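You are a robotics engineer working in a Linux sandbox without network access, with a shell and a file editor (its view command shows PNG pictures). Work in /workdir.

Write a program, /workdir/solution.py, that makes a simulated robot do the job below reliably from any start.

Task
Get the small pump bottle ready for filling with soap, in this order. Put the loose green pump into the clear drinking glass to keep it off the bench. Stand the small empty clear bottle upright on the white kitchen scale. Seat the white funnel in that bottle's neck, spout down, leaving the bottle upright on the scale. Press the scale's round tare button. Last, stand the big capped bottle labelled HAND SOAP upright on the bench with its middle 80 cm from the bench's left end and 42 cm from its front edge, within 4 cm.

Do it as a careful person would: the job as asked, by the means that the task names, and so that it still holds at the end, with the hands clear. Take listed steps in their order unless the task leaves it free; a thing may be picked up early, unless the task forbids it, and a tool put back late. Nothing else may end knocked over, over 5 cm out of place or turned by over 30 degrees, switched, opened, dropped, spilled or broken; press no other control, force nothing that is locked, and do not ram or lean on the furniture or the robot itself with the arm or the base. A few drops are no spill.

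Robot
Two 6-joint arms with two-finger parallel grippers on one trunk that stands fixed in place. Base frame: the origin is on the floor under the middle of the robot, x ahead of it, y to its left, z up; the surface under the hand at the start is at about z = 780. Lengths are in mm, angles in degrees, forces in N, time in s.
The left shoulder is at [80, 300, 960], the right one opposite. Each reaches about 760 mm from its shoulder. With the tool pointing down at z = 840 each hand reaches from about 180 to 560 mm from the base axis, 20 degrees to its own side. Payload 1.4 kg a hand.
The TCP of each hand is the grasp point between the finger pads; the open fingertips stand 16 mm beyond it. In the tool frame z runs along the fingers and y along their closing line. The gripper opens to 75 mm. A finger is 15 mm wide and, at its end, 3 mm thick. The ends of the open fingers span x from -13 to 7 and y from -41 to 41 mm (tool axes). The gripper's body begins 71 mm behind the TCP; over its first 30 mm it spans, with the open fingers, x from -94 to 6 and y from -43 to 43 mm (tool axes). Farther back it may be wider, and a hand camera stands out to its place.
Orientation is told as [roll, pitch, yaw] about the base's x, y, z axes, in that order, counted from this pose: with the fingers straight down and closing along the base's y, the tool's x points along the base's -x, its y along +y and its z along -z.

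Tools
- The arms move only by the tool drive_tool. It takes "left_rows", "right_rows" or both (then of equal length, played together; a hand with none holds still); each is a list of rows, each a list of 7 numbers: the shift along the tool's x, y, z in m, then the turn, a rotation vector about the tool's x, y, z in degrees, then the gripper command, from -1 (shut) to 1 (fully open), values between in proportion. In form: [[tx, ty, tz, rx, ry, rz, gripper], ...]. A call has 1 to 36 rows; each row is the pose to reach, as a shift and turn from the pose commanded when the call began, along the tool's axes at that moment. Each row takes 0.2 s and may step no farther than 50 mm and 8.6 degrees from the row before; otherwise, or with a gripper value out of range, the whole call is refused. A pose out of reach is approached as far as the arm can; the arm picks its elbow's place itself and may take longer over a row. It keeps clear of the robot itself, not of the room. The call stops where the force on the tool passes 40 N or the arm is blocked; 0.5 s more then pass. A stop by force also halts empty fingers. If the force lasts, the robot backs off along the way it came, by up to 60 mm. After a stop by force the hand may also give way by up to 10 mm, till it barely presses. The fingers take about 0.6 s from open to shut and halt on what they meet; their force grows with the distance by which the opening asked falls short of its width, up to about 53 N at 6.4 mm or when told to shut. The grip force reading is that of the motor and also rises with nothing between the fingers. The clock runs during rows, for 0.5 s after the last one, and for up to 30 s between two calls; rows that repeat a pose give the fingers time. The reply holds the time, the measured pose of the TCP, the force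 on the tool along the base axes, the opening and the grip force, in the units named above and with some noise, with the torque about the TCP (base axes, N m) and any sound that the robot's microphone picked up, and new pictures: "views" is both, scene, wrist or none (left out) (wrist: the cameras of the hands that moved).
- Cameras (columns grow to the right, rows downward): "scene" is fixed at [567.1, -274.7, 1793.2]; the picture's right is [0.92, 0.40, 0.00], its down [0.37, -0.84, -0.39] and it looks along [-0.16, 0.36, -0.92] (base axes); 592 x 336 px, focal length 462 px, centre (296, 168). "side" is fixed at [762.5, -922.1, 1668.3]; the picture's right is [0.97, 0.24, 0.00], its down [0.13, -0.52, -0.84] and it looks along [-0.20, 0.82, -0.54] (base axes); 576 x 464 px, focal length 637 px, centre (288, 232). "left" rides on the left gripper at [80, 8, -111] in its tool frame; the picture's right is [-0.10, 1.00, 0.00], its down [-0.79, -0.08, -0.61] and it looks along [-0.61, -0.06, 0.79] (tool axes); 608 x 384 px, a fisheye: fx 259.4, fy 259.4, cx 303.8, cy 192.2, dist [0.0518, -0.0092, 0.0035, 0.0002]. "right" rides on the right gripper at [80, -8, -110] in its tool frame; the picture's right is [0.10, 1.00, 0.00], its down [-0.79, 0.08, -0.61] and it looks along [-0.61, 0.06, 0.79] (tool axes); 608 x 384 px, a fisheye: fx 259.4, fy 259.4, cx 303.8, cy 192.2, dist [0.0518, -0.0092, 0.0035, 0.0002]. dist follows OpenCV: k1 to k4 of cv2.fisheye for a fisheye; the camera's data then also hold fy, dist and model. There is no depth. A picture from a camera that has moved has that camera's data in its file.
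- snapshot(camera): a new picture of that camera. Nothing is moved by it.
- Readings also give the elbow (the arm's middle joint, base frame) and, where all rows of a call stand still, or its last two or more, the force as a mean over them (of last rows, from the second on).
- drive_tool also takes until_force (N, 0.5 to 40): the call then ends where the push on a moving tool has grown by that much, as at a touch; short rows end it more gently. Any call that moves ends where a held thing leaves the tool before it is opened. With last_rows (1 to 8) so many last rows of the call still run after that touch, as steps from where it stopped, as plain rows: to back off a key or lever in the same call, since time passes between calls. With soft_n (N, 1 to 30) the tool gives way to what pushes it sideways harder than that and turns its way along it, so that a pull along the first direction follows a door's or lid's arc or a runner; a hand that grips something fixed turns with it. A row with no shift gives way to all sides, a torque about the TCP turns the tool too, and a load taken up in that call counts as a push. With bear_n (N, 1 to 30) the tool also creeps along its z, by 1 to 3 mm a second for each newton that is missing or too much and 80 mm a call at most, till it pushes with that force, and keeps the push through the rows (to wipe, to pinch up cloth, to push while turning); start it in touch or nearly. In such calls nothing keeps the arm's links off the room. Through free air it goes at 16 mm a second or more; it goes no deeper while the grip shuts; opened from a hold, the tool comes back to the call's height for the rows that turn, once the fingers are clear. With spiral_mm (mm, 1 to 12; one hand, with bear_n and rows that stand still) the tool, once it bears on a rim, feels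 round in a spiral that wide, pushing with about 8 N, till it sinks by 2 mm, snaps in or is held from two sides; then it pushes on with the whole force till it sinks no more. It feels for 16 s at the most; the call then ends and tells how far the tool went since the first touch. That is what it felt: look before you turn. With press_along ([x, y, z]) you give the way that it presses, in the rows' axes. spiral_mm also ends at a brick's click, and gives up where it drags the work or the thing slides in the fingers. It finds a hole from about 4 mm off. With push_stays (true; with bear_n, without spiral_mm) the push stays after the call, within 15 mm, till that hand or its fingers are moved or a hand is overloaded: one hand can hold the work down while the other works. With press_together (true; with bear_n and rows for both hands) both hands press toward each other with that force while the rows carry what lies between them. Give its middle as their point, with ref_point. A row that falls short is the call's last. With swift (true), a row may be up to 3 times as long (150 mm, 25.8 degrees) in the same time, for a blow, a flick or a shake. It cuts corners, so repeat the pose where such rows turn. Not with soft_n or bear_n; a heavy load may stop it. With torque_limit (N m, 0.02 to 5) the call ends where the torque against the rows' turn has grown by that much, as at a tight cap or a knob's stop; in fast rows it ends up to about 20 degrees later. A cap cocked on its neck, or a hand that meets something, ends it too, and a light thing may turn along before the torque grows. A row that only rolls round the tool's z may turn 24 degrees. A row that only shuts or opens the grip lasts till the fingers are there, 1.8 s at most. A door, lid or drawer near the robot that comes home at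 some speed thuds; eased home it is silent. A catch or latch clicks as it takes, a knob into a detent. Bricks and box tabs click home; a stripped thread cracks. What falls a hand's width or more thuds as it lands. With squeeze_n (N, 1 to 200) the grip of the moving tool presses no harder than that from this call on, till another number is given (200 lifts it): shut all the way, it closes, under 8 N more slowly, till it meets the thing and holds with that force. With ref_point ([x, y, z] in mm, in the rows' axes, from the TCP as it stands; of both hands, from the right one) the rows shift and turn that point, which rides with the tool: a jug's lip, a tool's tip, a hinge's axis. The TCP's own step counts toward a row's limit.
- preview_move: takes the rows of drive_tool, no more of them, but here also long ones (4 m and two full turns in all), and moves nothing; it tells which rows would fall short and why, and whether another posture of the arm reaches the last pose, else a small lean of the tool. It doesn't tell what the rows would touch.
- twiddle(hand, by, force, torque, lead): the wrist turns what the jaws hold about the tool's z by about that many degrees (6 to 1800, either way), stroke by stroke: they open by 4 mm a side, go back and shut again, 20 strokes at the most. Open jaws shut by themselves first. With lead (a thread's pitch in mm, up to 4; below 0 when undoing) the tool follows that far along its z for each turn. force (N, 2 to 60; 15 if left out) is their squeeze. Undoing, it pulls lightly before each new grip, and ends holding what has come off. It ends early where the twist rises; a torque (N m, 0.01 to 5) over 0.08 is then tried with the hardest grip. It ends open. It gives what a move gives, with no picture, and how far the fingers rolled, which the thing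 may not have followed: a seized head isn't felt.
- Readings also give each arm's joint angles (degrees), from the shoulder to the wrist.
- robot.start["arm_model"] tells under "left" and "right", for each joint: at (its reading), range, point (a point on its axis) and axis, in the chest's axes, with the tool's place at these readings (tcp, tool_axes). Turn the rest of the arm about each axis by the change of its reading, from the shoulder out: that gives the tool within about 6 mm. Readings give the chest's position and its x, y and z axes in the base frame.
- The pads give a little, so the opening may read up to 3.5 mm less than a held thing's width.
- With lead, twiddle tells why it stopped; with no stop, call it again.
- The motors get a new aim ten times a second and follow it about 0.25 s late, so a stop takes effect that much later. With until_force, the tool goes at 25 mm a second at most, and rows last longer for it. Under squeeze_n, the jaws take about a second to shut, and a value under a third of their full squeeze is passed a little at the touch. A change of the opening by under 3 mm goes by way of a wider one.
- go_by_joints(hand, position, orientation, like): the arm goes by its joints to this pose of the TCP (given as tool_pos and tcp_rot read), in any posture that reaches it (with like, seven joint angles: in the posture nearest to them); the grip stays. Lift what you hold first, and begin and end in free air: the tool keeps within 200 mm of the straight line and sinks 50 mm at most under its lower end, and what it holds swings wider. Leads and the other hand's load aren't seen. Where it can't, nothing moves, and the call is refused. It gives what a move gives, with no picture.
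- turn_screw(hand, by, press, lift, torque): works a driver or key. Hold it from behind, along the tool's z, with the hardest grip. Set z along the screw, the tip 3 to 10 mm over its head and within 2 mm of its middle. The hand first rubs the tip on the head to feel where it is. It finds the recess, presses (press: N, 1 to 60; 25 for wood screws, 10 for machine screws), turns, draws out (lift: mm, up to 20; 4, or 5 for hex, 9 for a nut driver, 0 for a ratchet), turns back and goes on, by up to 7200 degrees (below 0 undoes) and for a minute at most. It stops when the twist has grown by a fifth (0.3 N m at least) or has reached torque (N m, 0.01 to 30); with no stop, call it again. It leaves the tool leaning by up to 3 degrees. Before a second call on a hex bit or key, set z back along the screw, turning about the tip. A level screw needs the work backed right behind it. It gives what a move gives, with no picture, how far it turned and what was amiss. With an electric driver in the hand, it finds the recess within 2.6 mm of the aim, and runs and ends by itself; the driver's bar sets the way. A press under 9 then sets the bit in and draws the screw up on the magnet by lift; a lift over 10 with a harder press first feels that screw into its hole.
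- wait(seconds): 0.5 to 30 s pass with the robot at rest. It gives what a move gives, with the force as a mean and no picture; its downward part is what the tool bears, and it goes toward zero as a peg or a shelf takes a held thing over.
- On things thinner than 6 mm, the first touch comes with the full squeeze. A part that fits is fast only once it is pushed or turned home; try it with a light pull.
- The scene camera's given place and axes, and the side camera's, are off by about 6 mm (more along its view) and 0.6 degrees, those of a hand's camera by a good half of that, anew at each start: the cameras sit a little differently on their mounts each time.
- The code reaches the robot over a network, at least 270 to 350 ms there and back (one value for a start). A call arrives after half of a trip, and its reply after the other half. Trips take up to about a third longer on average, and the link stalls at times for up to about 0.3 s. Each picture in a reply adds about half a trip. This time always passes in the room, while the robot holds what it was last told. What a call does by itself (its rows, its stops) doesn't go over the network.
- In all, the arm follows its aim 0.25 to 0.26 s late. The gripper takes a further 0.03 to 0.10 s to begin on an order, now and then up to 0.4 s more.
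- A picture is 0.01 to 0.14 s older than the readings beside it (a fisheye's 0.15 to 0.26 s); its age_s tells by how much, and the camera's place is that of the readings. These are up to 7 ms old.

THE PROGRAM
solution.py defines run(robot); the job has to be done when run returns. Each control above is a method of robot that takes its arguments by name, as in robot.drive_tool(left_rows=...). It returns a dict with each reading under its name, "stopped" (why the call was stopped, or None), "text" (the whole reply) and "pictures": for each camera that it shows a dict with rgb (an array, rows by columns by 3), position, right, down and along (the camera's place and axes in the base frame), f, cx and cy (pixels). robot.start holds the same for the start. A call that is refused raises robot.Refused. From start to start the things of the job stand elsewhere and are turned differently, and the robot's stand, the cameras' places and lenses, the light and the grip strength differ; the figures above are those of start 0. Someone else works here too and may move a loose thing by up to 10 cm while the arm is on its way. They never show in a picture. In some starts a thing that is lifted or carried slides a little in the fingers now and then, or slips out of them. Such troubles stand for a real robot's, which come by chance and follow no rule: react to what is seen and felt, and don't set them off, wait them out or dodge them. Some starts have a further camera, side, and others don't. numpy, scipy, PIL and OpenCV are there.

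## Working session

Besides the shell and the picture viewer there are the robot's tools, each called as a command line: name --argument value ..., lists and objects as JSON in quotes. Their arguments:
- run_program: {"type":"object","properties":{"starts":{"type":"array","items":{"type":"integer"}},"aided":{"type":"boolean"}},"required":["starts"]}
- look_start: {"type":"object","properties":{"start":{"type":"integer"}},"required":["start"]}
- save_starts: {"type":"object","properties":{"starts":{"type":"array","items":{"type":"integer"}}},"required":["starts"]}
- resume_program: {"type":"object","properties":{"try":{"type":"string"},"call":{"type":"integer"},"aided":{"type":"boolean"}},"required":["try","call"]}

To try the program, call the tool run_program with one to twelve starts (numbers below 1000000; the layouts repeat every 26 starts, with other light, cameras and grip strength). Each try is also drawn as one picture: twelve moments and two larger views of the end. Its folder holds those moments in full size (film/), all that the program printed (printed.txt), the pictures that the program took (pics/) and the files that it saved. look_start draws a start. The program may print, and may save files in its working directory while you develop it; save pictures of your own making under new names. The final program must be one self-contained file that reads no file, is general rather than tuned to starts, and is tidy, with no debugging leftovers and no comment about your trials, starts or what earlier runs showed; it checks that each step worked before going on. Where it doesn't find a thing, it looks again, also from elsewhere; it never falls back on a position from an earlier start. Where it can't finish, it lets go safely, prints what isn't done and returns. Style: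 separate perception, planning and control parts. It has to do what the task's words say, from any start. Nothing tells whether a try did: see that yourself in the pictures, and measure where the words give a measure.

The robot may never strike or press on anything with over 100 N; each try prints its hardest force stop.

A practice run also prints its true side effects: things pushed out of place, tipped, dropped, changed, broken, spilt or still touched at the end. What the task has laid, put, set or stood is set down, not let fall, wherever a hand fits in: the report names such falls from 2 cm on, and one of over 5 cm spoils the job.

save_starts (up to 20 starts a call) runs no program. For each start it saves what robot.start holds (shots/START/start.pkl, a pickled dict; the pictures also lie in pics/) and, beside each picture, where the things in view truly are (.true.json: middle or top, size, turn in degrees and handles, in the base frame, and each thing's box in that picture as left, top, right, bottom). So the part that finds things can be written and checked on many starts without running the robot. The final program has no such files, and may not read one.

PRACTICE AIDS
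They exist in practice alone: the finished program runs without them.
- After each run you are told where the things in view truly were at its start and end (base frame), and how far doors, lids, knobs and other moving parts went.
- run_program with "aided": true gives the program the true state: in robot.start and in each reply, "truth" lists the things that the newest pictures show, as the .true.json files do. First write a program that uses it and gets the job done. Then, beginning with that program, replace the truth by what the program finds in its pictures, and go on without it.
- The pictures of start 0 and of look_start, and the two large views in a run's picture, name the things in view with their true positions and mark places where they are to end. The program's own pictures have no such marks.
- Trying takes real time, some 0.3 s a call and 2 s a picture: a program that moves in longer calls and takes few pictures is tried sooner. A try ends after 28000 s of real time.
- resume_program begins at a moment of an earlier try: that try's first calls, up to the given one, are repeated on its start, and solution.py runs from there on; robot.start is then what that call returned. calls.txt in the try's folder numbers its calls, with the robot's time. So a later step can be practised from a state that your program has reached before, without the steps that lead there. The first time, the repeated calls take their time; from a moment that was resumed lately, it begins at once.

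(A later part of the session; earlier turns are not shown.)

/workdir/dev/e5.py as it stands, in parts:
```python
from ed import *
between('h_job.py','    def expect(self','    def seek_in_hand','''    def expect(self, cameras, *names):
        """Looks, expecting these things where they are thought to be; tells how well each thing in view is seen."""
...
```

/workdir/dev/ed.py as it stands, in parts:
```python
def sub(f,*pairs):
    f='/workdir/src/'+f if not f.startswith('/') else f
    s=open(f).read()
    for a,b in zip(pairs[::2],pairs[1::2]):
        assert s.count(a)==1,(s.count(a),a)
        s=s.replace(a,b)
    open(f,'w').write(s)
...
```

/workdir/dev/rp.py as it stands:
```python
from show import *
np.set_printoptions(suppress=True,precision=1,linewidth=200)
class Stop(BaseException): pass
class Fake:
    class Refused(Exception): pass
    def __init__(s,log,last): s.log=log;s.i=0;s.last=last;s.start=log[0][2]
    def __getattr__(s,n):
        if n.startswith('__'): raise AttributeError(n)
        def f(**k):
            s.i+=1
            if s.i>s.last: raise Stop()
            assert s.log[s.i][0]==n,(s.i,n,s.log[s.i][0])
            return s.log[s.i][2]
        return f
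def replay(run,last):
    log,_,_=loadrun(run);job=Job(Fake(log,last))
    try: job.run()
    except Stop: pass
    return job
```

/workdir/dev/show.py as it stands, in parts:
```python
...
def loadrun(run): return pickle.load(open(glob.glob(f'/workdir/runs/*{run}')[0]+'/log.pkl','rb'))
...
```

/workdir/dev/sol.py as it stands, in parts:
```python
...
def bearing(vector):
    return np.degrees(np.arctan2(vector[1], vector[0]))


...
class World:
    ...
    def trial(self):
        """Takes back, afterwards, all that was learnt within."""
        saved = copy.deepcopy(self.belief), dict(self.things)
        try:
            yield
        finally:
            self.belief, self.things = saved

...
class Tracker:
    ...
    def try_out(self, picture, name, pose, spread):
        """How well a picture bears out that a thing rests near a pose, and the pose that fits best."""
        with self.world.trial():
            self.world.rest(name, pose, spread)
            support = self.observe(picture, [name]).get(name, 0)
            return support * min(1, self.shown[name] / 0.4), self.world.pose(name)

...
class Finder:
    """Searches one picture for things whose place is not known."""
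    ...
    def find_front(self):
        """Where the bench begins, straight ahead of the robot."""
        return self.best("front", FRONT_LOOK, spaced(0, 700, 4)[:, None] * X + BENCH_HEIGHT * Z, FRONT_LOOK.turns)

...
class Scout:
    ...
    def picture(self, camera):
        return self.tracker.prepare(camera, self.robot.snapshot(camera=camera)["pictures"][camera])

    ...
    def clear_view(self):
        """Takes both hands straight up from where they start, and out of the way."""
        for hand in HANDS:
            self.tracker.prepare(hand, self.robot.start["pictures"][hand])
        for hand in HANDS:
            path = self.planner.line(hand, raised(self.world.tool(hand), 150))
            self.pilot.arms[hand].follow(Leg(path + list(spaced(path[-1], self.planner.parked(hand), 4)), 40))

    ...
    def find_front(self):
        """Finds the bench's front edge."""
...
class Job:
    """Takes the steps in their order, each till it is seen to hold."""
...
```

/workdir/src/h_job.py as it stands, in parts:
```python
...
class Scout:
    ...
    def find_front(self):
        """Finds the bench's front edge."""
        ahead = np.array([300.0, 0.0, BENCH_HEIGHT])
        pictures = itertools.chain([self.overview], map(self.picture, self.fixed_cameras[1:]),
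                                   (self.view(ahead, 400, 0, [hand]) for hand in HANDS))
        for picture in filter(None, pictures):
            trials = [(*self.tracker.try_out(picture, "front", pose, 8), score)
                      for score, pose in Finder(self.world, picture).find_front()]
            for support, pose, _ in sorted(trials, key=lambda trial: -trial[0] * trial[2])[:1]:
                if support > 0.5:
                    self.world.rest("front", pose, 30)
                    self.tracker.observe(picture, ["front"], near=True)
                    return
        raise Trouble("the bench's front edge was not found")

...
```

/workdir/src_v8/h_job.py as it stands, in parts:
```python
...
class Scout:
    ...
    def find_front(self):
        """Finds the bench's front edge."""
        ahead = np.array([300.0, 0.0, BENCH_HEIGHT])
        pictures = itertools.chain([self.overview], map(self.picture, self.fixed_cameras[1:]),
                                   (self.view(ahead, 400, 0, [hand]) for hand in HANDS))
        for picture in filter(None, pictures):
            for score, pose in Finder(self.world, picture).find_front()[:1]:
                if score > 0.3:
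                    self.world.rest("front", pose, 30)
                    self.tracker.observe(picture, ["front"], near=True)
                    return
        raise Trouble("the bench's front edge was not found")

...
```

```bash
cd /workdir/dev; export OMP_NUM_THREADS=1; ./trs 029_start67 3 12 | grep -v "find [a-e,g-z]"; cat > t79.py <<'E'
from rp import *
log=loadrun('029_start67')[0]
job=Job(Fake(log,3));sc=job.scout;sc.clear_view();w=job.world
sc.overview=sc.picture('scene')
for s,p in Finder(w,sc.overview).find_front():
    r=sc.tracker.try_out(sc.overview,'front',p,8);print(s,p[:2,3],bearing(p[:3,0]),r[0],sc.tracker.shown['front'],r[1][:2,3])
E
python t79.py; python show.py all 029_start67 3
```

```text
 3 FIND_FRONT
 3 find front scene 0.70[214. 0.] 0.27[179. -4.] 0.17[255. -3.] 0.16[141. 4.]
 3 look scene 0 fro0.86
 3 find funnel scene 0.83[652. 26.] 0.52[ 569. -295.] 0.47[657. -7.] 0.46[ 560. -320.]
 3 look scene 0 fro0.85 sca0.94 soa0.66 pum0.85 fun0.97 gla0.96 bot0.54
 3 ALIGN right
 4 move right t 20.3 [ 293.9 14.7 1012.3] err [-1.8 2.5 2.6] F [-1.9 -5.1 -2.4] w 75.0
 5 look right [-9.2 5.6 0.5] fro0.85 sca0.80 soa0.64 pum0.81 fun0.83 gla0.87 bot0.78
 5 ALIGN left
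 6 move right t 27.1 [ 71.1 -523. 1052.5] err [-0.8 2.8 0.8] F [ 1.9 -1. 2.3] w 75.0
 7 move left t 32.2 [248.6 263.5 979.5] err [ 0.3 -0.6 0.6] F [0.1 0.7 1.8] w 75.0
 8 look left [-5.2 8.3 6.3] fro0.95 sca0.83 soa0.78 pum0.52 fun0.50 gla0.79 bot0.71
 8 FIND_END
 9 move left t 37.1 [ 202. 493.9 1040.6] err [-0.6 0.5 -1.3] F [-0.3 -1.5 -3. ] w 75.0
 10 look left [-0.3 1.7 -0.3] sca0.90
 10 look left [ 0. 0. -0.] end0.83
 11 move left t 40.3 [ 59.8 529.1 1060.7] err [-0.9 -0.7 2.3] F [2.1 1.2 2.6] w 75.0
 12 look scene 0 fro0.85 sca0.93 soa0.64 pum0.84 fun0.97 gla0.97 bot0.48 end0.96
 12 look scene 0 fro0.85 sca0.93 soa0.65 pum0.84 fun0.97 gla0.97 bot0.48 end0.96
 12 BRING pump
 12 plan grasp pump ('left', 2.1, 'tilt', 10)
 12 PICK pump
 12 APPROACH pump
0.7059680223464966 [213.3   1.3] 0.0 0.4488890985320936 1.0 [211.4   1.3]
0.2721430368407536 [177.3  -4. ] 5.0 0.8942151706435431 0.9393939393939394 [168.9  -4. ]
0.19990008358837869 [153.3   2.7] 12.5 0.22015954793008205 0.8333333333333334 [153.3   2.7]
0.18148035044612035 [317.3   1.3] -46.0 0.20151938119093954 0.9393939393939394 [317.3   1.3]
0.1730537143737224 [257.3   1.3] -25.000000000000004 0.1760353002299058 1.0 [257.3   1.3]
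0.1636886785308609 [289.3   1.3] -45.5 0.13713049067734467 0.9242424242424242 [289.3   1.3]
```

View /workdir/view/a.png

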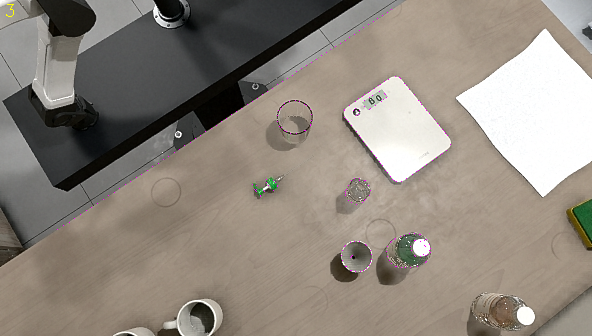

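```bash
cd /workdir/dev; export OMP_NUM_THREADS=1; python - <<'E'
from ed import *
sub('h_job.py','''            trials = [(*self.tracker.try_out(picture, "front", pose, 8), score)
                      for score, pose in Finder(self.world, picture).find_front()]
            for support, pose, _ in sorted(trials, key=lambda trial: -trial[0] * trial[2])[:1]:
                if support > 0.5:
''','''            for score, pose in Finder(self.world, picture).find_front()[:1]:
                if score > 0.3:
''')
E
python build.py hook.py; ./trs 033_start107 176 186; diff -r ../src ../src_v8
```

```text
176 move right t 410.2 [ 462.9 -230.6 889.8] err [-0.9 0.3 0.6] F [ 0.2 -0.3 2.2] w 74.9
177 look right [ 0.5 -0. 0.7] sca0.56 soa0.42 fun0.74 bot0.75
178 move right t 413.5 [ 505. -223.7 873.7] err [-0.5 0.5 0. ] F [-3.7 -0.7 1.2] w 74.9
179 look right [-0.3 0.2 -0.3] sca0.49 soa0.44 fun0.80 bot0.77
180 move right t 416.7 [ 544.1 -217.2 861.7] err [1.5 0.8 1.6] F [-2.9 -0.4 1.1] w 74.9
181 look right [-0.3 -0.4 -0.2] sca0.23 soa0.45 fun0.86 bot0.84
181 TROUBLE the scale may have moved
182 move right t 420.9 [ 544. -217.7 1049.2] err [ 0.1 -0.4 -0.7] F [ 0.2 -1.2 -1.9] w 74.9
183 move right t 425.8 [ 83.2 -508.4 1038.4] err [0.4 0.3 1.4] F [ 1.3 -1.3 2.1] w 74.9
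184 look scene 0 fro0.88 sca0.84 soa0.61 pum0.76 fun0.90 gla0.90 end0.98 bot0.61
184 look scene 0 fro0.88 sca0.85 soa0.61 pum0.76 fun0.91 gla0.90 end0.98 bot0.62
184 BRING funnel
184 plan grasp funnel ('right', 1.8, 'tilt', 70)
184 PICK funnel
184 APPROACH funnel
185 move right t 431.9 [ 464. -231.2 888.3] err [ 0. -0.1 -0.8] F [ 0.7 -0.1 1.5] w 74.9
186 look right [ 0.1 -0.4 -0. ] sca0.56 soa0.46 fun0.73 bot0.77
diff -r ../src/d_perception.py ../src_v8/d_perception.py
454,466d453
<     def keep_up(self, picture):
<         """Like observe; but if most things are off at once, tries whether the arm has given way instead."""
<         world, before = self.world, copy.deepcopy(self.world.belief)
<         support = self.observe(picture)
<         if picture.camera in HANDS and support and np.median(list(support.values())) < self.SEEN + 0.05:
<             first, world.belief = world.belief, before
<             world.belief.fade((picture.camera, "zero"), 1, [0.3, 1, 1.5, 1, 0.3, 0.3])
<             again = self.observe(picture)
<             if sum(value > support.get(name, 1) + 0.2 for name, value in again.items()) > 1:
<                 return again
<             world.belief = first
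<         return support
< 
diff -r ../src/e_finder.py ../src_v8/e_finder.py
85c85
<         return self.best("front", FRONT_LOOK, spaced(0, 700, 4)[:, None] * X + BENCH_HEIGHT * Z, FRONT_LOOK.turns)
---
>         return self.best("front", FRONT_LOOK, spaced(0, 450, 4)[:, None] * X + BENCH_HEIGHT * Z, FRONT_LOOK.turns)
diff -r ../src/g_control.py ../src_v8/g_control.py
94c94
<         if length(miss[:3]) > 17 or length(miss[3:]) > 5:
---
>         if length(miss[:3]) > 9 or length(miss[3:]) > 3:
diff -r ../src/h_job.py ../src_v8/h_job.py
220c220
<             for name, support in self.tracker.keep_up(picture).items():
---
>             for name, support in self.tracker.observe(picture).items():
479c479
<             if not self.has_slipped(hand):
---
>             if world.opening[hand] > 3 and "left the tool" not in arm.reply["text"]:
482c482,483
<             arm.grip(OPENINGS[name] if world.opening[hand] > 3 else 0)
---
>                 arm.grip(OPENINGS[name])
>             arm.grip(float(np.clip(world.opening[hand], 0, FULL_OPENING)))
```

run_program --starts '[107,103,114,115,116,117,118,119,120,121,122,123]' --aided true

```text
start 107: the program ran to its end; ended at 438 s after 191 calls; force stops 0; side effects: none; picture: runs/034_start107/film.png
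truly, at the start (base frame, mm): green pump middle [470.0, -85.0, 794.0], turned 0.0 degrees; tumbler middle [340.0, 75.0, 826.0], turned 145.0 degrees; clear bottle middle [583.0, 17.0, 844.0], turned 38.0 degrees; kitchen scale pan top [548.0, 180.0, 798.0], turned -90.0 degrees; small funnel middle [581.0, -218.0, 816.0], turned 18.0 degrees; kitchen scale tare button middle [444.0, 125.0, 799.0], slid to -0.0 (shut 0.0, open 2.0); soap refill bottle middle [731.0, 14.0, 868.0], turned 58.0 degrees; bench top [780.0, -100.0, 780.0], turned -90.0 degrees; green pump head middle [465.0, -170.0, 792.0], slid to -0.0 (shut 0.0, open 11.0); kitchen scale middle [530.0, 180.0, 789.0], turned -90.0 degrees; mug middle [620.0, -440.0, 827.0], turned -115.0 degrees; mug middle [600.0, -590.0, 827.0], turned -75.0 degrees; face cloth middle [701.0, 499.0, 783.0], its own corners [[538.0, 649.0, 783.0], [551.0, 347.0, 783.0], [855.0, 355.0, 783.0], [841.0, 657.0, 783.0]], 100% lying open; refill bottle cap middle [731.0, 14.0, 950.0], turned 58.0 degrees
truly, at the end (base frame, mm): green pump middle [345.0, 80.0, 844.0], turned 60.0 degrees; tumbler middle [340.0, 75.0, 826.0], turned 145.0 degrees; clear bottle middle [553.0, 179.0, 862.0], turned 83.0 degrees; kitchen scale pan top [548.0, 180.0, 798.0], turned -90.0 degrees; small funnel middle [553.0, 179.0, 930.0], turned 57.0 degrees; kitchen scale tare button middle [444.0, 125.0, 799.0], slid to -0.0 (shut 0.0, open 2.0); soap refill bottle middle [689.0, -92.0, 868.0], turned 51.0 degrees; bench top [780.0, -100.0, 780.0], turned -90.0 degrees
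truly, parts that move: kitchen scale tare button slides from 0 (shut) to 2 (open) mm: -0 at the start, -0 to 2 on the way, -0 at the end; green pump head slides from 0 (shut) to 11 (open) mm: -0 at the start, -0 to -0 on the way, -0 at the end
Trouble: the scale may have moved
Trouble: the funnel cannot be set down as it is held
192 calls; cpu 53; ['74', '107']

start 103: the program ran to its end; ended at 315 s after 143 calls; force stops 0; side effects: none; picture: runs/034_start103/film.png
truly, at the start (base frame, mm): green pump middle [428.0, 307.0, 794.0], turned 45.0 degrees; tumbler middle [331.0, 253.0, 826.0], turned -58.0 degrees; clear bottle middle [456.0, 465.0, 844.0], turned 64.0 degrees; kitchen scale pan top [296.0, 550.0, 798.0], turned -45.0 degrees; small funnel middle [635.0, 287.0, 816.0], turned 95.0 degrees; kitchen scale tare button middle [261.0, 438.0, 799.0], slid to -0.0 (shut 0.0, open 2.0); soap refill bottle middle [568.0, 573.0, 868.0], turned 111.0 degrees; bench top [658.0, 516.0, 780.0], turned -45.0 degrees; green pump head middle [485.0, 244.0, 792.0], slid to -0.0 (shut 0.0, open 11.0); kitchen scale middle [283.0, 537.0, 789.0], turned -45.0 degrees; refill bottle cap middle [568.0, 573.0, 950.0], turned 111.0 degrees; mug middle [785.0, 163.0, 827.0], turned -70.0 degrees
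truly, at the end (base frame, mm): green pump middle [335.0, 247.0, 844.0], turned 24.0 degrees; tumbler middle [331.0, 253.0, 826.0], turned -58.0 degrees; clear bottle middle [290.0, 544.0, 862.0], turned 88.0 degrees; kitchen scale pan top [296.0, 550.0, 798.0], turned -45.0 degrees; small funnel middle [290.0, 544.0, 930.0], turned 149.0 degrees; kitchen scale tare button middle [261.0, 438.0, 799.0], slid to -0.0 (shut 0.0, open 2.0); soap refill bottle middle [587.0, 453.0, 868.0], turned 98.0 degrees; bench top [658.0, 516.0, 780.0], turned -45.0 degrees; kitchen scale middle [283.0, 537.0, 789.0], turned -45.0 degrees
truly, parts that move: kitchen scale tare button slides from 0 (shut) to 2 (open) mm: -0 at the start, -0 to 2 on the way, -0 at the end; green pump head slides from 0 (shut) to 11 (open) mm: -0 at the start, -0 to -0 on the way, -0 at the end
144 calls; cpu 40; []

start 114: the program ran to its end; ended at 325 s after 139 calls; force stops 0; side effects: none; picture: runs/034_start114/film.png
truly, at the start (base frame, mm): green pump middle [272.0, -393.0, 794.0], turned -45.0 degrees; tumbler middle [240.0, -214.0, 826.0], turned -102.0 degrees; clear bottle middle [453.0, -417.0, 844.0], turned -109.0 degrees; kitchen scale pan top [515.0, -260.0, 798.0], turned -135.0 degrees; small funnel middle [272.0, -540.0, 816.0], turned 121.0 degrees; kitchen scale tare button middle [402.0, -226.0, 799.0], slid to -0.0 (shut 0.0, open 2.0); soap refill bottle middle [536.0, -520.0, 868.0], turned -37.0 degrees; bench top [481.0, -622.0, 780.0], turned -135.0 degrees; kitchen scale middle [502.0, -247.0, 789.0], turned -135.0 degrees; green pump head middle [209.0, -449.0, 792.0], slid to -0.0 (shut 0.0, open 11.0); refill bottle cap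 middle [536.0, -520.0, 950.0], turned -37.0 degrees
truly, at the end (base frame, mm): green pump middle [241.0, -208.0, 844.0], turned 106.0 degrees; tumbler middle [240.0, -214.0, 826.0], turned -102.0 degrees; clear bottle middle [516.0, -258.0, 862.0], turned -88.0 degrees; kitchen scale pan top [515.0, -260.0, 798.0], turned -135.0 degrees; small funnel middle [516.0, -258.0, 930.0], turned -156.0 degrees; kitchen scale tare button middle [402.0, -226.0, 799.0], slid to -0.0 (shut 0.0, open 2.0); soap refill bottle middle [418.0, -564.0, 868.0], turned -48.0 degrees; bench top [481.0, -622.0, 780.0], turned -135.0 degrees; mug middle [127.0, -750.0, 827.0], turned -160.0 degrees; refill bottle cap middle [418.0, -564.0, 950.0], turned -48.0 degrees; mug middle [7.0, -841.0, 827.0], turned -120.0 degrees
truly, parts that move: kitchen scale tare button slides from 0 (shut) to 2 (open) mm: -0 at the start, -0 to 2 on the way, -0 at the end; green pump head slides from 0 (shut) to 11 (open) mm: -0 at the start, -0 to -0 on the way, -0 at the end
140 calls; cpu 38; []

start 115: the program ran to its end; ended at 316 s after 137 calls; force stops 0; side effects: none; picture: runs/034_start115/film.png
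truly, at the start (base frame, mm): green pump middle [470.0, -185.0, 794.0], turned 0.0 degrees; tumbler middle [375.0, -105.0, 826.0], turned -120.0 degrees; clear bottle middle [585.0, -88.0, 844.0], turned 82.0 degrees; kitchen scale pan top [548.0, 80.0, 798.0], turned -90.0 degrees; small funnel middle [666.0, -196.0, 816.0], turned -145.0 degrees; kitchen scale tare button middle [444.0, 25.0, 799.0], slid to -0.0 (shut 0.0, open 2.0); soap refill bottle middle [747.0, -89.0, 868.0], turned -30.0 degrees; bench top [780.0, -200.0, 780.0], turned -90.0 degrees; green pump head middle [465.0, -270.0, 792.0], slid to -0.0 (shut 0.0, open 11.0); kitchen scale middle [530.0, 80.0, 789.0], turned -90.0 degrees; mug middle [620.0, -540.0, 827.0], turned -115.0 degrees; face cloth middle [701.0, 399.0, 783.0], its own corners [[538.0, 549.0, 783.0], [551.0, 247.0, 783.0], [855.0, 255.0, 783.0], [841.0, 557.0, 783.0]], 100% lying open; refill bottle cap middle [747.0, -89.0, 950.0], turned -30.0 degrees; mug middle [600.0, -690.0, 827.0], turned -75.0 degrees
truly, at the end (base frame, mm): green pump middle [383.0, -107.0, 844.0], turned 43.0 degrees; tumbler middle [375.0, -105.0, 826.0], turned -120.0 degrees; clear bottle middle [549.0, 80.0, 862.0], turned 68.0 degrees; kitchen scale pan top [548.0, 80.0, 798.0], turned -90.0 degrees; small funnel middle [549.0, 80.0, 930.0], turned -116.0 degrees; kitchen scale tare button middle [444.0, 25.0, 799.0], slid to -0.0 (shut 0.0, open 2.0); soap refill bottle middle [692.0, -190.0, 868.0], turned -38.0 degrees; bench top [780.0, -200.0, 780.0], turned -90.0 degrees
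truly, parts that move: kitchen scale tare button slides from 0 (shut) to 2 (open) mm: -0 at the start, -0 to 2 on the way, -0 at the end; green pump head slides from 0 (shut) to 11 (open) mm: -0 at the start, -0 to -0 on the way, -0 at the end
138 calls; cpu 38; []

start 116: the program ran to its end; ended at 310 s after 135 calls; force stops 0; side effects: none; picture: runs/034_start116/film.png
truly, at the start (base frame, mm): green pump middle [520.0, -185.0, 794.0], turned 0.0 degrees; tumbler middle [436.0, -201.0, 826.0], turned 59.0 degrees; clear bottle middle [648.0, -61.0, 844.0], turned -22.0 degrees; kitchen scale pan top [598.0, 80.0, 798.0], turned -90.0 degrees; small funnel middle [654.0, -290.0, 816.0], turned -8.0 degrees; kitchen scale tare button middle [494.0, 25.0, 799.0], slid to -0.0 (shut 0.0, open 2.0); soap refill bottle middle [781.0, -73.0, 868.0], turned -51.0 degrees; bench top [830.0, -200.0, 780.0], turned -90.0 degrees; green pump head middle [515.0, -270.0, 792.0], slid to -0.0 (shut 0.0, open 11.0); kitchen scale middle [580.0, 80.0, 789.0], turned -90.0 degrees; mug middle [670.0, -540.0, 827.0], turned -115.0 degrees; face cloth middle [751.0, 399.0, 783.0], its own corners [[588.0, 549.0, 783.0], [601.0, 247.0, 783.0], [905.0, 255.0, 783.0], [891.0, 557.0, 783.0]], 100% lying open
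truly, at the end (base frame, mm): green pump middle [443.0, -202.0, 844.0], turned 77.0 degrees; tumbler middle [436.0, -201.0, 826.0], turned 59.0 degrees; clear bottle middle [596.0, 79.0, 862.0], turned 13.0 degrees; kitchen scale pan top [598.0, 80.0, 798.0], turned -90.0 degrees; small funnel middle [596.0, 79.0, 930.0], turned 12.0 degrees; kitchen scale tare button middle [494.0, 25.0, 799.0], slid to -0.0 (shut 0.0, open 2.0); soap refill bottle middle [744.0, -188.0, 868.0], turned -45.0 degrees; bench top [830.0, -200.0, 780.0], turned -90.0 degrees
truly, parts that move: kitchen scale tare button slides from 0 (shut) to 2 (open) mm: -0 at the start, -0 to 2 on the way, -0 at the end; green pump head slides from 0 (shut) to 11 (open) mm: -0 at the start, -0 to -0 on the way, -0 at the end
Trouble: the scale may have moved
136 calls; cpu 38; ['61']

start 117: the program ran to its end; ended at 415 s after 185 calls; force stops 0; side effects: none; picture: runs/034_start117/film.png
truly, at the start (base frame, mm): green pump middle [470.0, -135.0, 794.0], turned 0.0 degrees; tumbler middle [340.0, -82.0, 826.0], turned -37.0 degrees; clear bottle middle [584.0, -18.0, 844.0], turned 101.0 degrees; kitchen scale pan top [548.0, 130.0, 798.0], turned -90.0 degrees; small funnel middle [671.0, -251.0, 816.0], turned -128.0 degrees; kitchen scale tare button middle [444.0, 75.0, 799.0], slid to -0.0 (shut 0.0, open 2.0); soap refill bottle middle [735.0, -33.0, 868.0], turned 12.0 degrees; bench top [780.0, -150.0, 780.0], turned -90.0 degrees; green pump head middle [465.0, -220.0, 792.0], slid to -0.0 (shut 0.0, open 11.0); kitchen scale middle [530.0, 130.0, 789.0], turned -90.0 degrees; mug middle [620.0, -490.0, 827.0], turned -115.0 degrees; face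 cloth middle [701.0, 449.0, 783.0], its own corners [[538.0, 599.0, 783.0], [551.0, 297.0, 783.0], [855.0, 305.0, 783.0], [841.0, 607.0, 783.0]], 100% lying open; mug middle [600.0, -640.0, 827.0], turned -75.0 degrees; refill bottle cap middle [735.0, -33.0, 950.0], turned 12.0 degrees
truly, at the end (base frame, mm): green pump middle [348.0, -81.0, 844.0], turned 123.0 degrees; tumbler middle [340.0, -82.0, 826.0], turned -37.0 degrees; clear bottle middle [544.0, 130.0, 862.0], turned 115.0 degrees; kitchen scale pan top [548.0, 130.0, 798.0], turned -90.0 degrees; small funnel middle [544.0, 130.0, 930.0], turned -91.0 degrees; kitchen scale tare button middle [444.0, 75.0, 799.0], slid to -0.0 (shut 0.0, open 2.0); soap refill bottle middle [692.0, -143.0, 868.0], turned 6.0 degrees; bench top [780.0, -150.0, 780.0], turned -90.0 degrees
truly, parts that move: kitchen scale tare button slides from 0 (shut) to 2 (open) mm: -0 at the start, -0 to 2 on the way, -0 at the end; green pump head slides from 0 (shut) to 11 (open) mm: -0 at the start, -0 to -0 on the way, -0 at the end
186 calls; cpu 57; []

start 118: the program ran to its end; ended at 305 s after 132 calls; force stops 0; side effects: none; picture: runs/034_start118/film.png
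truly, at the start (base frame, mm): green pump middle [420.0, 15.0, 794.0], turned 0.0 degrees; tumbler middle [317.0, 140.0, 826.0], turned 3.0 degrees; clear bottle middle [550.0, 139.0, 844.0], turned -157.0 degrees; kitchen scale pan top [498.0, 280.0, 798.0], turned -90.0 degrees; small funnel middle [629.0, -119.0, 816.0], turned -54.0 degrees; kitchen scale tare button middle [394.0, 225.0, 799.0], slid to -0.0 (shut 0.0, open 2.0); soap refill bottle middle [714.0, 131.0, 868.0], turned 170.0 degrees; bench top [730.0, 0.0, 780.0], turned -90.0 degrees; kitchen scale middle [480.0, 280.0, 789.0], turned -90.0 degrees; mug middle [570.0, -340.0, 827.0], turned -115.0 degrees; mug middle [550.0, -490.0, 827.0], turned -75.0 degrees; green pump head middle [415.0, -70.0, 792.0], slid to -0.0 (shut 0.0, open 11.0); refill bottle cap middle [714.0, 131.0, 950.0], turned 170.0 degrees; teaspoon middle [760.0, -330.0, 787.0], turned -6.0 degrees; face cloth middle [651.0, 599.0, 783.0], its own corners [[488.0, 749.0, 783.0], [501.0, 447.0, 783.0], [805.0, 455.0, 783.0], [791.0, 757.0, 783.0]], 100% lying open; night light middle [562.0, -666.0, 800.0], turned 110.0 degrees
truly, at the end (base frame, mm): green pump middle [318.0, 133.0, 844.0], turned -50.0 degrees; tumbler middle [317.0, 140.0, 826.0], turned 3.0 degrees; clear bottle middle [501.0, 280.0, 862.0], turned -141.0 degrees; kitchen scale pan top [498.0, 280.0, 798.0], turned -90.0 degrees; small funnel middle [501.0, 280.0, 930.0], turned -20.0 degrees; kitchen scale tare button middle [394.0, 225.0, 799.0], slid to -0.0 (shut 0.0, open 2.0); soap refill bottle middle [644.0, 0.0, 868.0], turned 158.0 degrees; bench top [730.0, 0.0, 780.0], turned -90.0 degrees
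truly, parts that move: kitchen scale tare button slides from 0 (shut) to 2 (open) mm: -0 at the start, -0 to 2 on the way, -0 at the end; green pump head slides from 0 (shut) to 11 (open) mm: -0 at the start, -0 to -0 on the way, -0 at the end; kettle switch turns from 0 (shut) to 14 (open) degrees: 0 at the start, 0 to 0 on the way, 0 at the end
133 calls; cpu 36; []

start 119: the program ran to its end; ended at 305 s after 131 calls; force stops 0; side effects: none; picture: runs/034_start119/film.png
truly, at the start (base frame, mm): green pump middle [420.0, 15.0, 794.0], turned 0.0 degrees; tumbler middle [340.0, 84.0, 826.0], turned -66.0 degrees; clear bottle middle [551.0, 105.0, 844.0], turned -169.0 degrees; kitchen scale pan top [498.0, 280.0, 798.0], turned -90.0 degrees; small funnel middle [662.0, 16.0, 816.0], turned 166.0 degrees; kitchen scale tare button middle [394.0, 225.0, 799.0], slid to -0.0 (shut 0.0, open 2.0); soap refill bottle middle [715.0, 112.0, 868.0], turned -84.0 degrees; bench top [730.0, 0.0, 780.0], turned -90.0 degrees; kitchen scale middle [480.0, 280.0, 789.0], turned -90.0 degrees; mug middle [570.0, -340.0, 827.0], turned -115.0 degrees; mug middle [550.0, -490.0, 827.0], turned -75.0 degrees; green pump head middle [415.0, -70.0, 792.0], slid to -0.0 (shut 0.0, open 11.0); refill bottle cap middle [715.0, 112.0, 950.0], turned -84.0 degrees; teaspoon middle [760.0, -330.0, 787.0], turned -6.0 degrees; face cloth middle [651.0, 599.0, 783.0], its own corners [[488.0, 749.0, 783.0], [501.0, 447.0, 783.0], [805.0, 455.0, 783.0], [791.0, 757.0, 783.0]], 100% lying open; night light middle [562.0, -666.0, 800.0], turned 110.0 degrees
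truly, at the end (base frame, mm): green pump middle [343.0, 77.0, 844.0], turned 38.0 degrees; tumbler middle [340.0, 84.0, 826.0], turned -66.0 degrees; clear bottle middle [497.0, 279.0, 862.0], turned -155.0 degrees; kitchen scale pan top [498.0, 280.0, 798.0], turned -90.0 degrees; small funnel middle [497.0, 279.0, 930.0], turned 174.0 degrees; kitchen scale tare button middle [394.0, 225.0, 799.0], slid to -0.0 (shut 0.0, open 2.0); soap refill bottle middle [640.0, -2.0, 868.0], turned -96.0 degrees; bench top [730.0, 0.0, 780.0], turned -90.0 degrees
truly, parts that move: kitchen scale tare button slides from 0 (shut) to 2 (open) mm: -0 at the start, -0 to 2 on the way, -0 at the end; green pump head slides from 0 (shut) to 11 (open) mm: -0 at the start, -0 to -0 on the way, -0 at the end; kettle switch turns from 0 (shut) to 14 (open) degrees: 0 at the start, 0 to 0 on the way, 0 at the end
132 calls; cpu 37; []

start 120: the program ran to its end; ended at 475 s after 201 calls; force stops 0; side effects: none; picture: runs/034_start120/film.png
truly, at the start (base frame, mm): green pump middle [520.0, -185.0, 794.0], turned 0.0 degrees; tumbler middle [353.0, -118.0, 826.0], turned 173.0 degrees; clear bottle middle [631.0, -86.0, 844.0], turned 38.0 degrees; kitchen scale pan top [598.0, 80.0, 798.0], turned -90.0 degrees; small funnel middle [598.0, -301.0, 816.0], turned 44.0 degrees; kitchen scale tare button middle [494.0, 25.0, 799.0], slid to -0.0 (shut 0.0, open 2.0); soap refill bottle middle [793.0, -72.0, 868.0], turned -164.0 degrees; bench top [830.0, -200.0, 780.0], turned -90.0 degrees; green pump head middle [515.0, -270.0, 792.0], slid to -0.0 (shut 0.0, open 11.0); kitchen scale middle [580.0, 80.0, 789.0], turned -90.0 degrees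; mug middle [670.0, -540.0, 827.0], turned -115.0 degrees; face cloth middle [751.0, 399.0, 783.0], its own corners [[588.0, 549.0, 783.0], [601.0, 247.0, 783.0], [905.0, 255.0, 783.0], [891.0, 557.0, 783.0]], 100% lying open
truly, at the end (base frame, mm): green pump middle [356.0, -108.0, 844.0], turned 124.0 degrees; tumbler middle [355.0, -115.0, 826.0], turned 174.0 degrees; clear bottle middle [597.0, 79.0, 862.0], turned 52.0 degrees; kitchen scale pan top [598.0, 80.0, 798.0], turned -90.0 degrees; small funnel middle [597.0, 79.0, 930.0], turned 84.0 degrees; kitchen scale tare button middle [494.0, 25.0, 799.0], slid to -0.0 (shut 0.0, open 2.0); soap refill bottle middle [739.0, -193.0, 868.0], turned -141.0 degrees; bench top [830.0, -200.0, 780.0], turned -90.0 degrees
truly, parts that move: kitchen scale tare button slides from 0 (shut) to 2 (open) mm: -0 at the start, -0 to 2 on the way, -0 at the end; green pump head slides from 0 (shut) to 11 (open) mm: -0 at the start, -0 to -0 on the way, -0 at the end
Trouble: the pump cannot be set down as it is held
Trouble: the bottle may have moved
202 calls; cpu 53; ['56', '77']

start 121: the program ran to its end; ended at 311 s after 138 calls; force stops 0; side effects: none; picture: runs/034_start121/film.png
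truly, at the start (base frame, mm): green pump middle [470.0, -135.0, 794.0], turned 0.0 degrees; tumbler middle [483.0, -14.0, 826.0], turned 93.0 degrees; clear bottle middle [593.0, -17.0, 844.0], turned 95.0 degrees; kitchen scale pan top [548.0, 130.0, 798.0], turned -90.0 degrees; small funnel middle [602.0, -294.0, 816.0], turned 165.0 degrees; kitchen scale tare button middle [444.0, 75.0, 799.0], slid to -0.0 (shut 0.0, open 2.0); soap refill bottle middle [762.0, -22.0, 868.0], turned 143.0 degrees; bench top [780.0, -150.0, 780.0], turned -90.0 degrees; green pump head middle [465.0, -220.0, 792.0], slid to -0.0 (shut 0.0, open 11.0); kitchen scale middle [530.0, 130.0, 789.0], turned -90.0 degrees; mug middle [620.0, -490.0, 827.0], turned -115.0 degrees; face cloth middle [701.0, 449.0, 783.0], its own corners [[538.0, 599.0, 783.0], [551.0, 297.0, 783.0], [855.0, 305.0, 783.0], [841.0, 607.0, 783.0]], 100% lying open; mug middle [600.0, -640.0, 827.0], turned -75.0 degrees
truly, at the end (base frame, mm): green pump middle [489.0, -10.0, 844.0], turned 77.0 degrees; tumbler middle [483.0, -14.0, 826.0], turned 93.0 degrees; clear bottle middle [549.0, 130.0, 862.0], turned 107.0 degrees; kitchen scale pan top [548.0, 130.0, 798.0], turned -90.0 degrees; small funnel middle [549.0, 130.0, 930.0], turned -154.0 degrees; kitchen scale tare button middle [444.0, 75.0, 799.0], slid to -0.0 (shut 0.0, open 2.0); soap refill bottle middle [693.0, -146.0, 868.0], turned 135.0 degrees; bench top [780.0, -150.0, 780.0], turned -90.0 degrees
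truly, parts that move: kitchen scale tare button slides from 0 (shut) to 2 (open) mm: -0 at the start, -0 to 2 on the way, -0 at the end; green pump head slides from 0 (shut) to 11 (open) mm: -0 at the start, -0 to -0 on the way, -0 at the end
139 calls; cpu 39; []

start 122: the program ran to its end; ended at 332 s after 146 calls; force stops 0; side effects: none; picture: runs/034_start122/film.png
truly, at the start (base frame, mm): green pump middle [420.0, -185.0, 794.0], turned 0.0 degrees; tumbler middle [300.0, -113.0, 826.0], turned 75.0 degrees; clear bottle middle [544.0, -66.0, 844.0], turned -174.0 degrees; kitchen scale pan top [498.0, 80.0, 798.0], turned -90.0 degrees; small funnel middle [581.0, -211.0, 816.0], turned 133.0 degrees; kitchen scale tare button middle [394.0, 25.0, 799.0], slid to -0.0 (shut 0.0, open 2.0); soap refill bottle middle [698.0, -61.0, 868.0], turned -76.0 degrees; bench top [730.0, -200.0, 780.0], turned -90.0 degrees; green pump head middle [415.0, -270.0, 792.0], slid to -0.0 (shut 0.0, open 11.0); kitchen scale middle [480.0, 80.0, 789.0], turned -90.0 degrees; face cloth middle [651.0, 399.0, 783.0], its own corners [[488.0, 549.0, 783.0], [501.0, 247.0, 783.0], [805.0, 255.0, 783.0], [791.0, 557.0, 783.0]], 100% lying open; mug middle [570.0, -540.0, 827.0], turned -115.0 degrees; refill bottle cap middle [698.0, -61.0, 950.0], turned -76.0 degrees; mug middle [550.0, -690.0, 827.0], turned -75.0 degrees
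truly, at the end (base frame, mm): green pump middle [301.0, -106.0, 844.0], turned 95.0 degrees; tumbler middle [300.0, -113.0, 826.0], turned 75.0 degrees; clear bottle middle [497.0, 80.0, 862.0], turned -163.0 degrees; kitchen scale pan top [498.0, 80.0, 798.0], turned -90.0 degrees; small funnel middle [497.0, 80.0, 930.0], turned 169.0 degrees; kitchen scale tare button middle [394.0, 25.0, 799.0], slid to -0.0 (shut 0.0, open 2.0); soap refill bottle middle [643.0, -198.0, 868.0], turned -88.0 degrees; bench top [730.0, -200.0, 780.0], turned -90.0 degrees
truly, parts that move: kitchen scale tare button slides from 0 (shut) to 2 (open) mm: -0 at the start, -0 to 2 on the way, -0 at the end; green pump head slides from 0 (shut) to 11 (open) mm: -0 at the start, -0 to -0 on the way, -0 at the end
147 calls; cpu 46; []

start 123: the program ran to its end; ended at 343 s after 146 calls; force stops 0; side effects: none; picture: runs/034_start123/film.png
truly, at the start (base frame, mm): green pump middle [470.0, -85.0, 794.0], turned 0.0 degrees; tumbler middle [465.0, 38.0, 826.0], turned 98.0 degrees; clear bottle middle [600.0, 3.0, 844.0], turned 78.0 degrees; kitchen scale pan top [548.0, 180.0, 798.0], turned -90.0 degrees; small funnel middle [558.0, -233.0, 816.0], turned 13.0 degrees; kitchen scale tare button middle [444.0, 125.0, 799.0], slid to -0.0 (shut 0.0, open 2.0); soap refill bottle middle [740.0, 10.0, 868.0], turned -69.0 degrees; bench top [780.0, -100.0, 780.0], turned -90.0 degrees; green pump head middle [465.0, -170.0, 792.0], slid to -0.0 (shut 0.0, open 11.0); kitchen scale middle [530.0, 180.0, 789.0], turned -90.0 degrees; mug middle [620.0, -440.0, 827.0], turned -115.0 degrees; mug middle [600.0, -590.0, 827.0], turned -75.0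 degrees; face cloth middle [701.0, 499.0, 783.0], its own corners [[538.0, 649.0, 783.0], [551.0, 347.0, 783.0], [855.0, 355.0, 783.0], [841.0, 657.0, 783.0]], 100% lying open
truly, at the end (base frame, mm): green pump middle [473.0, 39.0, 844.0], turned 115.0 degrees; tumbler middle [465.0, 38.0, 826.0], turned 98.0 degrees; clear bottle middle [551.0, 180.0, 862.0], turned 123.0 degrees; kitchen scale pan top [548.0, 180.0, 798.0], turned -90.0 degrees; small funnel middle [551.0, 180.0, 930.0], turned 46.0 degrees; kitchen scale tare button middle [444.0, 125.0, 799.0], slid to -0.0 (shut 0.0, open 2.0); soap refill bottle middle [694.0, -97.0, 868.0], turned -77.0 degrees; bench top [780.0, -100.0, 780.0], turned -90.0 degrees
truly, parts that move: kitchen scale tare button slides from 0 (shut) to 2 (open) mm: -0 at the start, -0 to 2 on the way, -0 at the end; green pump head slides from 0 (shut) to 11 (open) mm: -0 at the start, -0 to -0 on the way, -0 at the end
Trouble: the funnel may have moved
147 calls; cpu 44; ['49']
```

```bash
cd /workdir/dev; ./trs 034_start120 20 58 165 | grep -v " find "
```

```text
 20 look right [-0.3 0.1 -0.1] fro0.69 soa0.68 pum0.73 fun0.86 gla0.58 bot0.81
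 21 grip (0, 30) w 27.7 28.4
 22 look right [ 0.1 0.1 -0.3] fro0.64 soa0.69 pum0.68 fun0.87 gla0.73 bot0.78 grip [-3.5 -0.7 6.3 82.8 55.1 87.5]
 22 PUT_DOWN pump right
 23 true green pump [518, -186, 794] -> [518, -186, 818]
 23 move right t 60.2 [ 524.6 -239.5 823.7] err [-0.4 -0.3 0.6] F [ 0.6 0.1 -1.9] w 27.7
 24 look right [ 0. 0.3 -0.4] fro0.65 soa0.73 pum0.72 fun0.89 gla0.53 bot0.77 grip [-3.7 -0.9 6.8 82.6 55.2 88.1]
 25 true green pump [518, -186, 818] -> [476, -170, 1024]
 26 true green pump [476, -170, 1024] -> [355, -163, 969]
 27 true green pump [355, -163, 969] -> [358, -129, 984]
 28 true green pump [358, -129, 984] -> [359, -124, 956]
 28 move right t 87.9 [ 360.6 -89.1 1002.1] err [-0.1 0.8 0.5] F [ 0.3 -0.5 2.3] w 27.7
 29 look right [ 3.7 -2.1 -0.8] fro0.86 sca0.85 soa0.52 pum0.53 gla0.97 bot0.29 end0.90 grip [-3.3 -0.4 7.9 79.4 54.3 89.9]
 29 SECOND_CAMERA right
 30 move left t 94.8 [ 264. -0.7 1037. ] err [ 1.9 -0.3 4. ] F [0.8 0.9 0.4] w 75.0
 32 look right [-0.1 0.2 0.1] fro0.88 sca0.86 soa0.54 pum0.58 gla0.98 bot0.28 end0.91 grip [-3.7 -0. 8.2 78.2 53.4 90.8]
 32 look left [ 1.6 0.4 -3.2] fro0.85 sca0.95 soa0.61 fun0.74 gla0.90 bot0.61
 33 move left t 102.2 [ 80.9 512.4 1044. ] err [-0. -1.2 1.5] F [0.7 1.6 1.6] w 75.0
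 34 true green pump [358, -123, 955] -> [354, -119, 956]
 34 move right t 104.7 [ 358.5 -99.2 1007.5] err [ 1.3 -0.2 -1.4] F [ 1.4 -0.4 1. ] w 27.7
 35 look right [-1.3 1.3 0.4] fro0.82 sca0.82 soa0.57 pum0.65 gla0.99 bot0.33 end0.92 grip [-3.9 0.4 8.6 77. 52.3 91.2]
 35 SECOND_CAMERA right
 36 move left t 111.3 [ 256.8 15.6 1029.6] err [ 0.4 1.2 -0. ] F [0.1 0.4 1.3] w 75.0
 38 look right [-0.2 -0.1 -0.1] fro0.83 sca0.84 soa0.59 pum0.67 gla0.99 bot0.33 end0.92 grip [-4. 0.6 8.6 76.5 51.5 91.8]
 38 look left [-0.1 -0.2 -0.2] fro0.84 sca0.92 soa0.64 pum0.70 fun0.70 gla0.87 bot0.62
 39 true green pump [353, -119, 956] -> [353, -120, 905]
 39 move right t 116.7 [ 356.6 -100.9 956.5] err [ 0.4 -0.4 -0.6] F [-0.2 0.4 1.3] w 27.7
 41 look right [-0.2 0.1 0.6] fro0.89 sca0.79 soa0.65 pum0.67 gla0.99 bot0.35 end0.95 grip [-4.3 0.7 8.7 76.5 50.8 91.9]
 41 look left [-0.2 0.2 0. ] fro0.86 sca0.91 soa0.65 pum0.68 fun0.71 gla0.89 bot0.68
 42 true green pump [353, -120, 905] -> [354, -119, 873]
 42 move right t 122.7 [ 355.5 -101.3 924.5] err [-0.2 -1.6 11.9] F [-2.7 -0.4 7.8] w 27.7
 44 look right [ 1.3 -1.4 0.1] fro0.89 sca0.79 soa0.55 pum0.65 gla0.93 bot0.31 end0.93 grip [-4.1 0.6 8.7 76. 51.3 90.9]
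 44 look left [-0.4 -0. 0.1] fro0.83 sca0.91 soa0.62 pum0.61 fun0.64 gla0.88 bot0.66
 45 move right t 126.5 [ 357.4 -102.6 924.7] err [ 1.8 -3. 15.4] F [-4. -0.3 7.8] w 27.7
 47 look right [ 0. -0.6 -0.1] fro0.88 sca0.76 soa0.60 pum0.64 gla0.84 bot0.30 end0.94 grip [-4. 0.6 8.5 75.7 51.5 90.2]
 47 look left [-0.4 -0.1 0. ] fro0.82 sca0.91 soa0.61 pum0.70 fun0.63 gla0.70 bot0.65
 48 move right t 130.8 [ 356.4 -102.9 924.6] err [ 0.9 -3.7 18.4] F [-2.8 -0.9 8.3] w 27.7
 50 look right [-0.2 -0.5 0.1] fro0.87 sca0.73 soa0.65 pum0.64 gla0.82 bot0.29 end0.92 grip [-3.9 0.6 8.4 75.6 51.7 89.8]
 50 look left [-0.2 -0.1 0.1] fro0.84 sca0.91 soa0.63 pum0.63 fun0.63 gla0.69 bot0.68
 51 move right t 135.2 [ 355.8 -103.3 925. ] err [ 0.2 -4.2 21.9] F [-2.8 -1.9 10.4] w 27.7
 53 look right [-0.1 -0.4 0.1] fro0.81 sca0.71 soa0.66 pum0.64 gla0.54 bot0.27 end0.93 grip [-3.7 0.6 8.2 75.6 51.7 89.9]
 53 look left [-0.2 -0. 0.1] fro0.84 sca0.91 soa0.62 pum0.64 fun0.64 gla0.60 bot0.66
 54 true green pump [354, -117, 873] -> [357, -117, 947]
 54 move right t 140.2 [ 357.9 -99.3 1000.1] err [ 2.4 3.9 -9.7] F [-0.3 -1. -0.4] w 27.7
 55 look right [-1.2 -1. -2.9] fro0.88 sca0.74 soa0.57 pum0.64 gla0.57 bot0.24 end0.90 grip [-3.7 0.6 8. 75.5 52. 89.8]
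 56 move left t 146.8 [ 82.6 516.6 1046.4] err [0.3 1.6 4.1] F [1.4 0.4 1.1] w 75.0
 56 TROUBLE the pump cannot be set down as it is held
 57 true green pump [357, -117, 947] -> [356, -117, 1048]
 57 move right t 149.6 [ 356.2 -100.3 1099.6] err [-0.8 -0. 0.9] F [-2. 1.2 -3.1] w 27.7
 57 PUT_DOWN pump right
 58 true green pump [356, -117, 1048] -> [355, -117, 1073]
 58 move right t 151.6 [ 355.4 -100.1 1124.7] err [-0.8 0.1 0.8] F [ 0.5 1.6 -2.7] w 27.7
```

```bash
cd /workdir/dev; ./trs 034_start107 86 108 150 | grep -v " find "; echo; ./trs 034_start117 60 160 120 | grep -v " find \| look \| move " | tr '\n' ';' | cut -c1-2500
```

```text
 86 grip (0, 12) w 63.4 14.8
 87 look right [-0.4 -0.4 -0.3] sca0.85 soa0.39 fun0.92 bot0.92 grip [ 61.3 0.4 24.7 8.8 -110.2 -5.2]
 87 PUT_DOWN funnel right
 88 true small funnel [581, -217, 816] -> [581, -217, 839]
 88 move right t 202.4 [ 576.1 -212.1 869.9] err [ 0.1 -0.1 -0.2] F [-0.1 -0.6 -2.5] w 63.4
 89 look right [-0.1 0.3 -0.1] sca0.59 soa0.38 fun0.93 bot0.94 grip [ 61.5 0.3 24.8 9.1 -110.2 -5.4]
 90 true small funnel [581, -217, 839] -> [553, 178, 976]
 91 move right t 212.9 [ 549.3 182.4 1009.1] err [-0.2 -0.1 -3.8] F [7.3 5.2 1.8] w 63.4
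 92 look right [-1.4 1.6 -5.7] fun0.83 bot0.54 end0.90 grip [ 62.1 0.8 24.4 9. -110.2 -5.1]
 92 SECOND_CAMERA right
 93 move left t 218.2 [ 370.5 225.8 1073. ] err [-0.6 -0.6 -0.8] F [-2.2 0.9 -2.2] w 74.9
 95 look right [-0.1 0.1 -0.3] fun0.84 bot0.52 end0.94 grip [ 62. 0.8 24.3 8.8 -110.6 -5.1]
 95 look left [1. 0.7 0.1] sca0.91 soa0.60 pum0.47 fun0.25 gla0.92 bot0.63
 95 POLL 9 [0. 0. 4.1] changed False
 97 look right [-0. 0.1 -0.1] fun0.83 bot0.53 end0.94 grip [ 62. 0.9 24.2 8.7 -110.9 -5. ]
 97 look left [ 0. 0.2 -0. ] sca0.90 soa0.59 pum0.51 fun0.40 gla0.91 bot0.66
 98 true small funnel [552, 178, 976] -> [552, 179, 988]
 98 move right t 224.3 [ 546.9 183.9 1014.7] err [-0.2 0.4 2. ] F [-2.3 -2.6 -1.3] w 63.4
 99 look right [0.1 0.1 0.6] fun0.83 bot0.03 end0.95 grip [ 61.8 0.8 24.3 8.9 -114.7 -4.6]
100 move left t 229.6 [ 58.6 546.1 1069.7] err [-0. -1.6 0.6] F [1.9 1.1 1.7] w 74.9
101 look right [-0. 0. 0.] fun0.83 bot0.07 end0.95 grip [ 61.9 0.8 24.1 8.5 -114.5 -4.3]
101 SECOND_CAMERA right
102 move left t 234.9 [ 370.5 227.4 1086.3] err [-0.1 0.8 -0.2] F [-2.1 1.6 -2.8] w 74.9
104 look right [-0. -0. -0.] fun0.84 bot0.07 end0.95 grip [ 61.7 0.8 24.3 8.4 -114.5 -4.3]
104 look left [0.3 0.3 0. ] sca0.89 soa0.61 pum0.46 fun0.42 gla0.98 bot0.62
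104 POLL 9 [-0. -0.1 4. ] changed False
106 look right [-0. -0. -0.] fun0.84 bot0.08 end0.96 grip [ 61.5 0.8 24.2 8.1 -115.1 -4. ]
106 look left [-0.1 0. -0. ] sca0.89 soa0.62 pum0.43 fun0.42 gla0.89 bot0.62
107 move left t 243.5 [ 58.6 546.6 1069.1] err [-0.1 -1. 0.2] F [2.4 1.5 1.7] w 74.9
107 TROUBLE the funnel cannot be set down as it is held
108 true small funnel [552, 179, 990] -> [551, 179, 1021]
108 move right t 245.7 [ 546.7 184.2 1048.1] err [-0.1 0.3 -0.5] F [-12.1 -10.2 -4. ] w 63.4
108 PUT_DOWN funnel right

 62 true clear bottle [550, 129, 882] -> [548, 131, 863]; 63 LET_GO left; 64 true clear bottle [548, 131, 863] -> [545, 131, 862]; 64 grip (75,) w 74.8 0.0; 69 LOSE bottle; 69 LOCATE bottle; 69 INSPECT bottle; 74 BRING funnel; 74 plan grasp funnel ('right', 1.3, 'tilt', 60); 74 PICK funnel; 74 APPROACH funnel; 83 grip (0, 12) w 63.1 14.2; 84 PUT_DOWN funnel right; 85 true small funnel [671, -251, 816] -> [671, -251, 838]; 87 true small funnel [671, -251, 838] -> [545, 134, 977]; 89 SECOND_CAMERA right; 92 POLL 5 [ 0.8 1.5 -14.7] changed False; 95 true small funnel [545, 135, 977] -> [545, 134, 969];100 ENTER_NECK;101 true small funnel [545, 133, 969] -> [548, 136, 962];104 true small funnel [548, 136, 962] -> [549, 136, 979];107 SECOND_CAMERA right;110 POLL 1 [ 2.9 1.3 -1.5] changed True;113 true small funnel [549, 136, 979] -> [546, 132, 964];114 true small funnel [546, 132, 964] -> [546, 131, 968];117 true small funnel [546, 131, 968] -> [548, 133, 972];118 true small funnel [548, 133, 972] -> [547, 132, 964];119 true small funnel [547, 132, 964] -> [547, 132, 971];120 true small funnel [547, 132, 971] -> [547, 132, 968];122 ENTER_NECK;123 true small funnel [547, 132, 968] -> [550, 135, 962];126 true clear bottle [546, 132, 862] -> [544, 130, 862];126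 true small funnel [550, 135, 962] -> [550, 136, 979];129 true small funnel [550, 136, 979] -> [545, 132, 978];130 SECOND_CAMERA right;133 POLL 1 [-2.2 0.4 -7.1] changed True;136 true small funnel [544, 132, 979] -> [544, 131, 969];138 ENTER_NECK;139 true small funnel [544, 131, 969] -> [544, 131, 947];142 true small funnel [544, 131, 947] -> [545, 131, 930];144 LET_GO right;145 grip (75,) w 75.0 0.0;151 LOSE bottle;151 LOCATE bottle;151 INSPECT bottle;154 TARE;154 plan press ('left', 0.3, 'tilt', 30);
```

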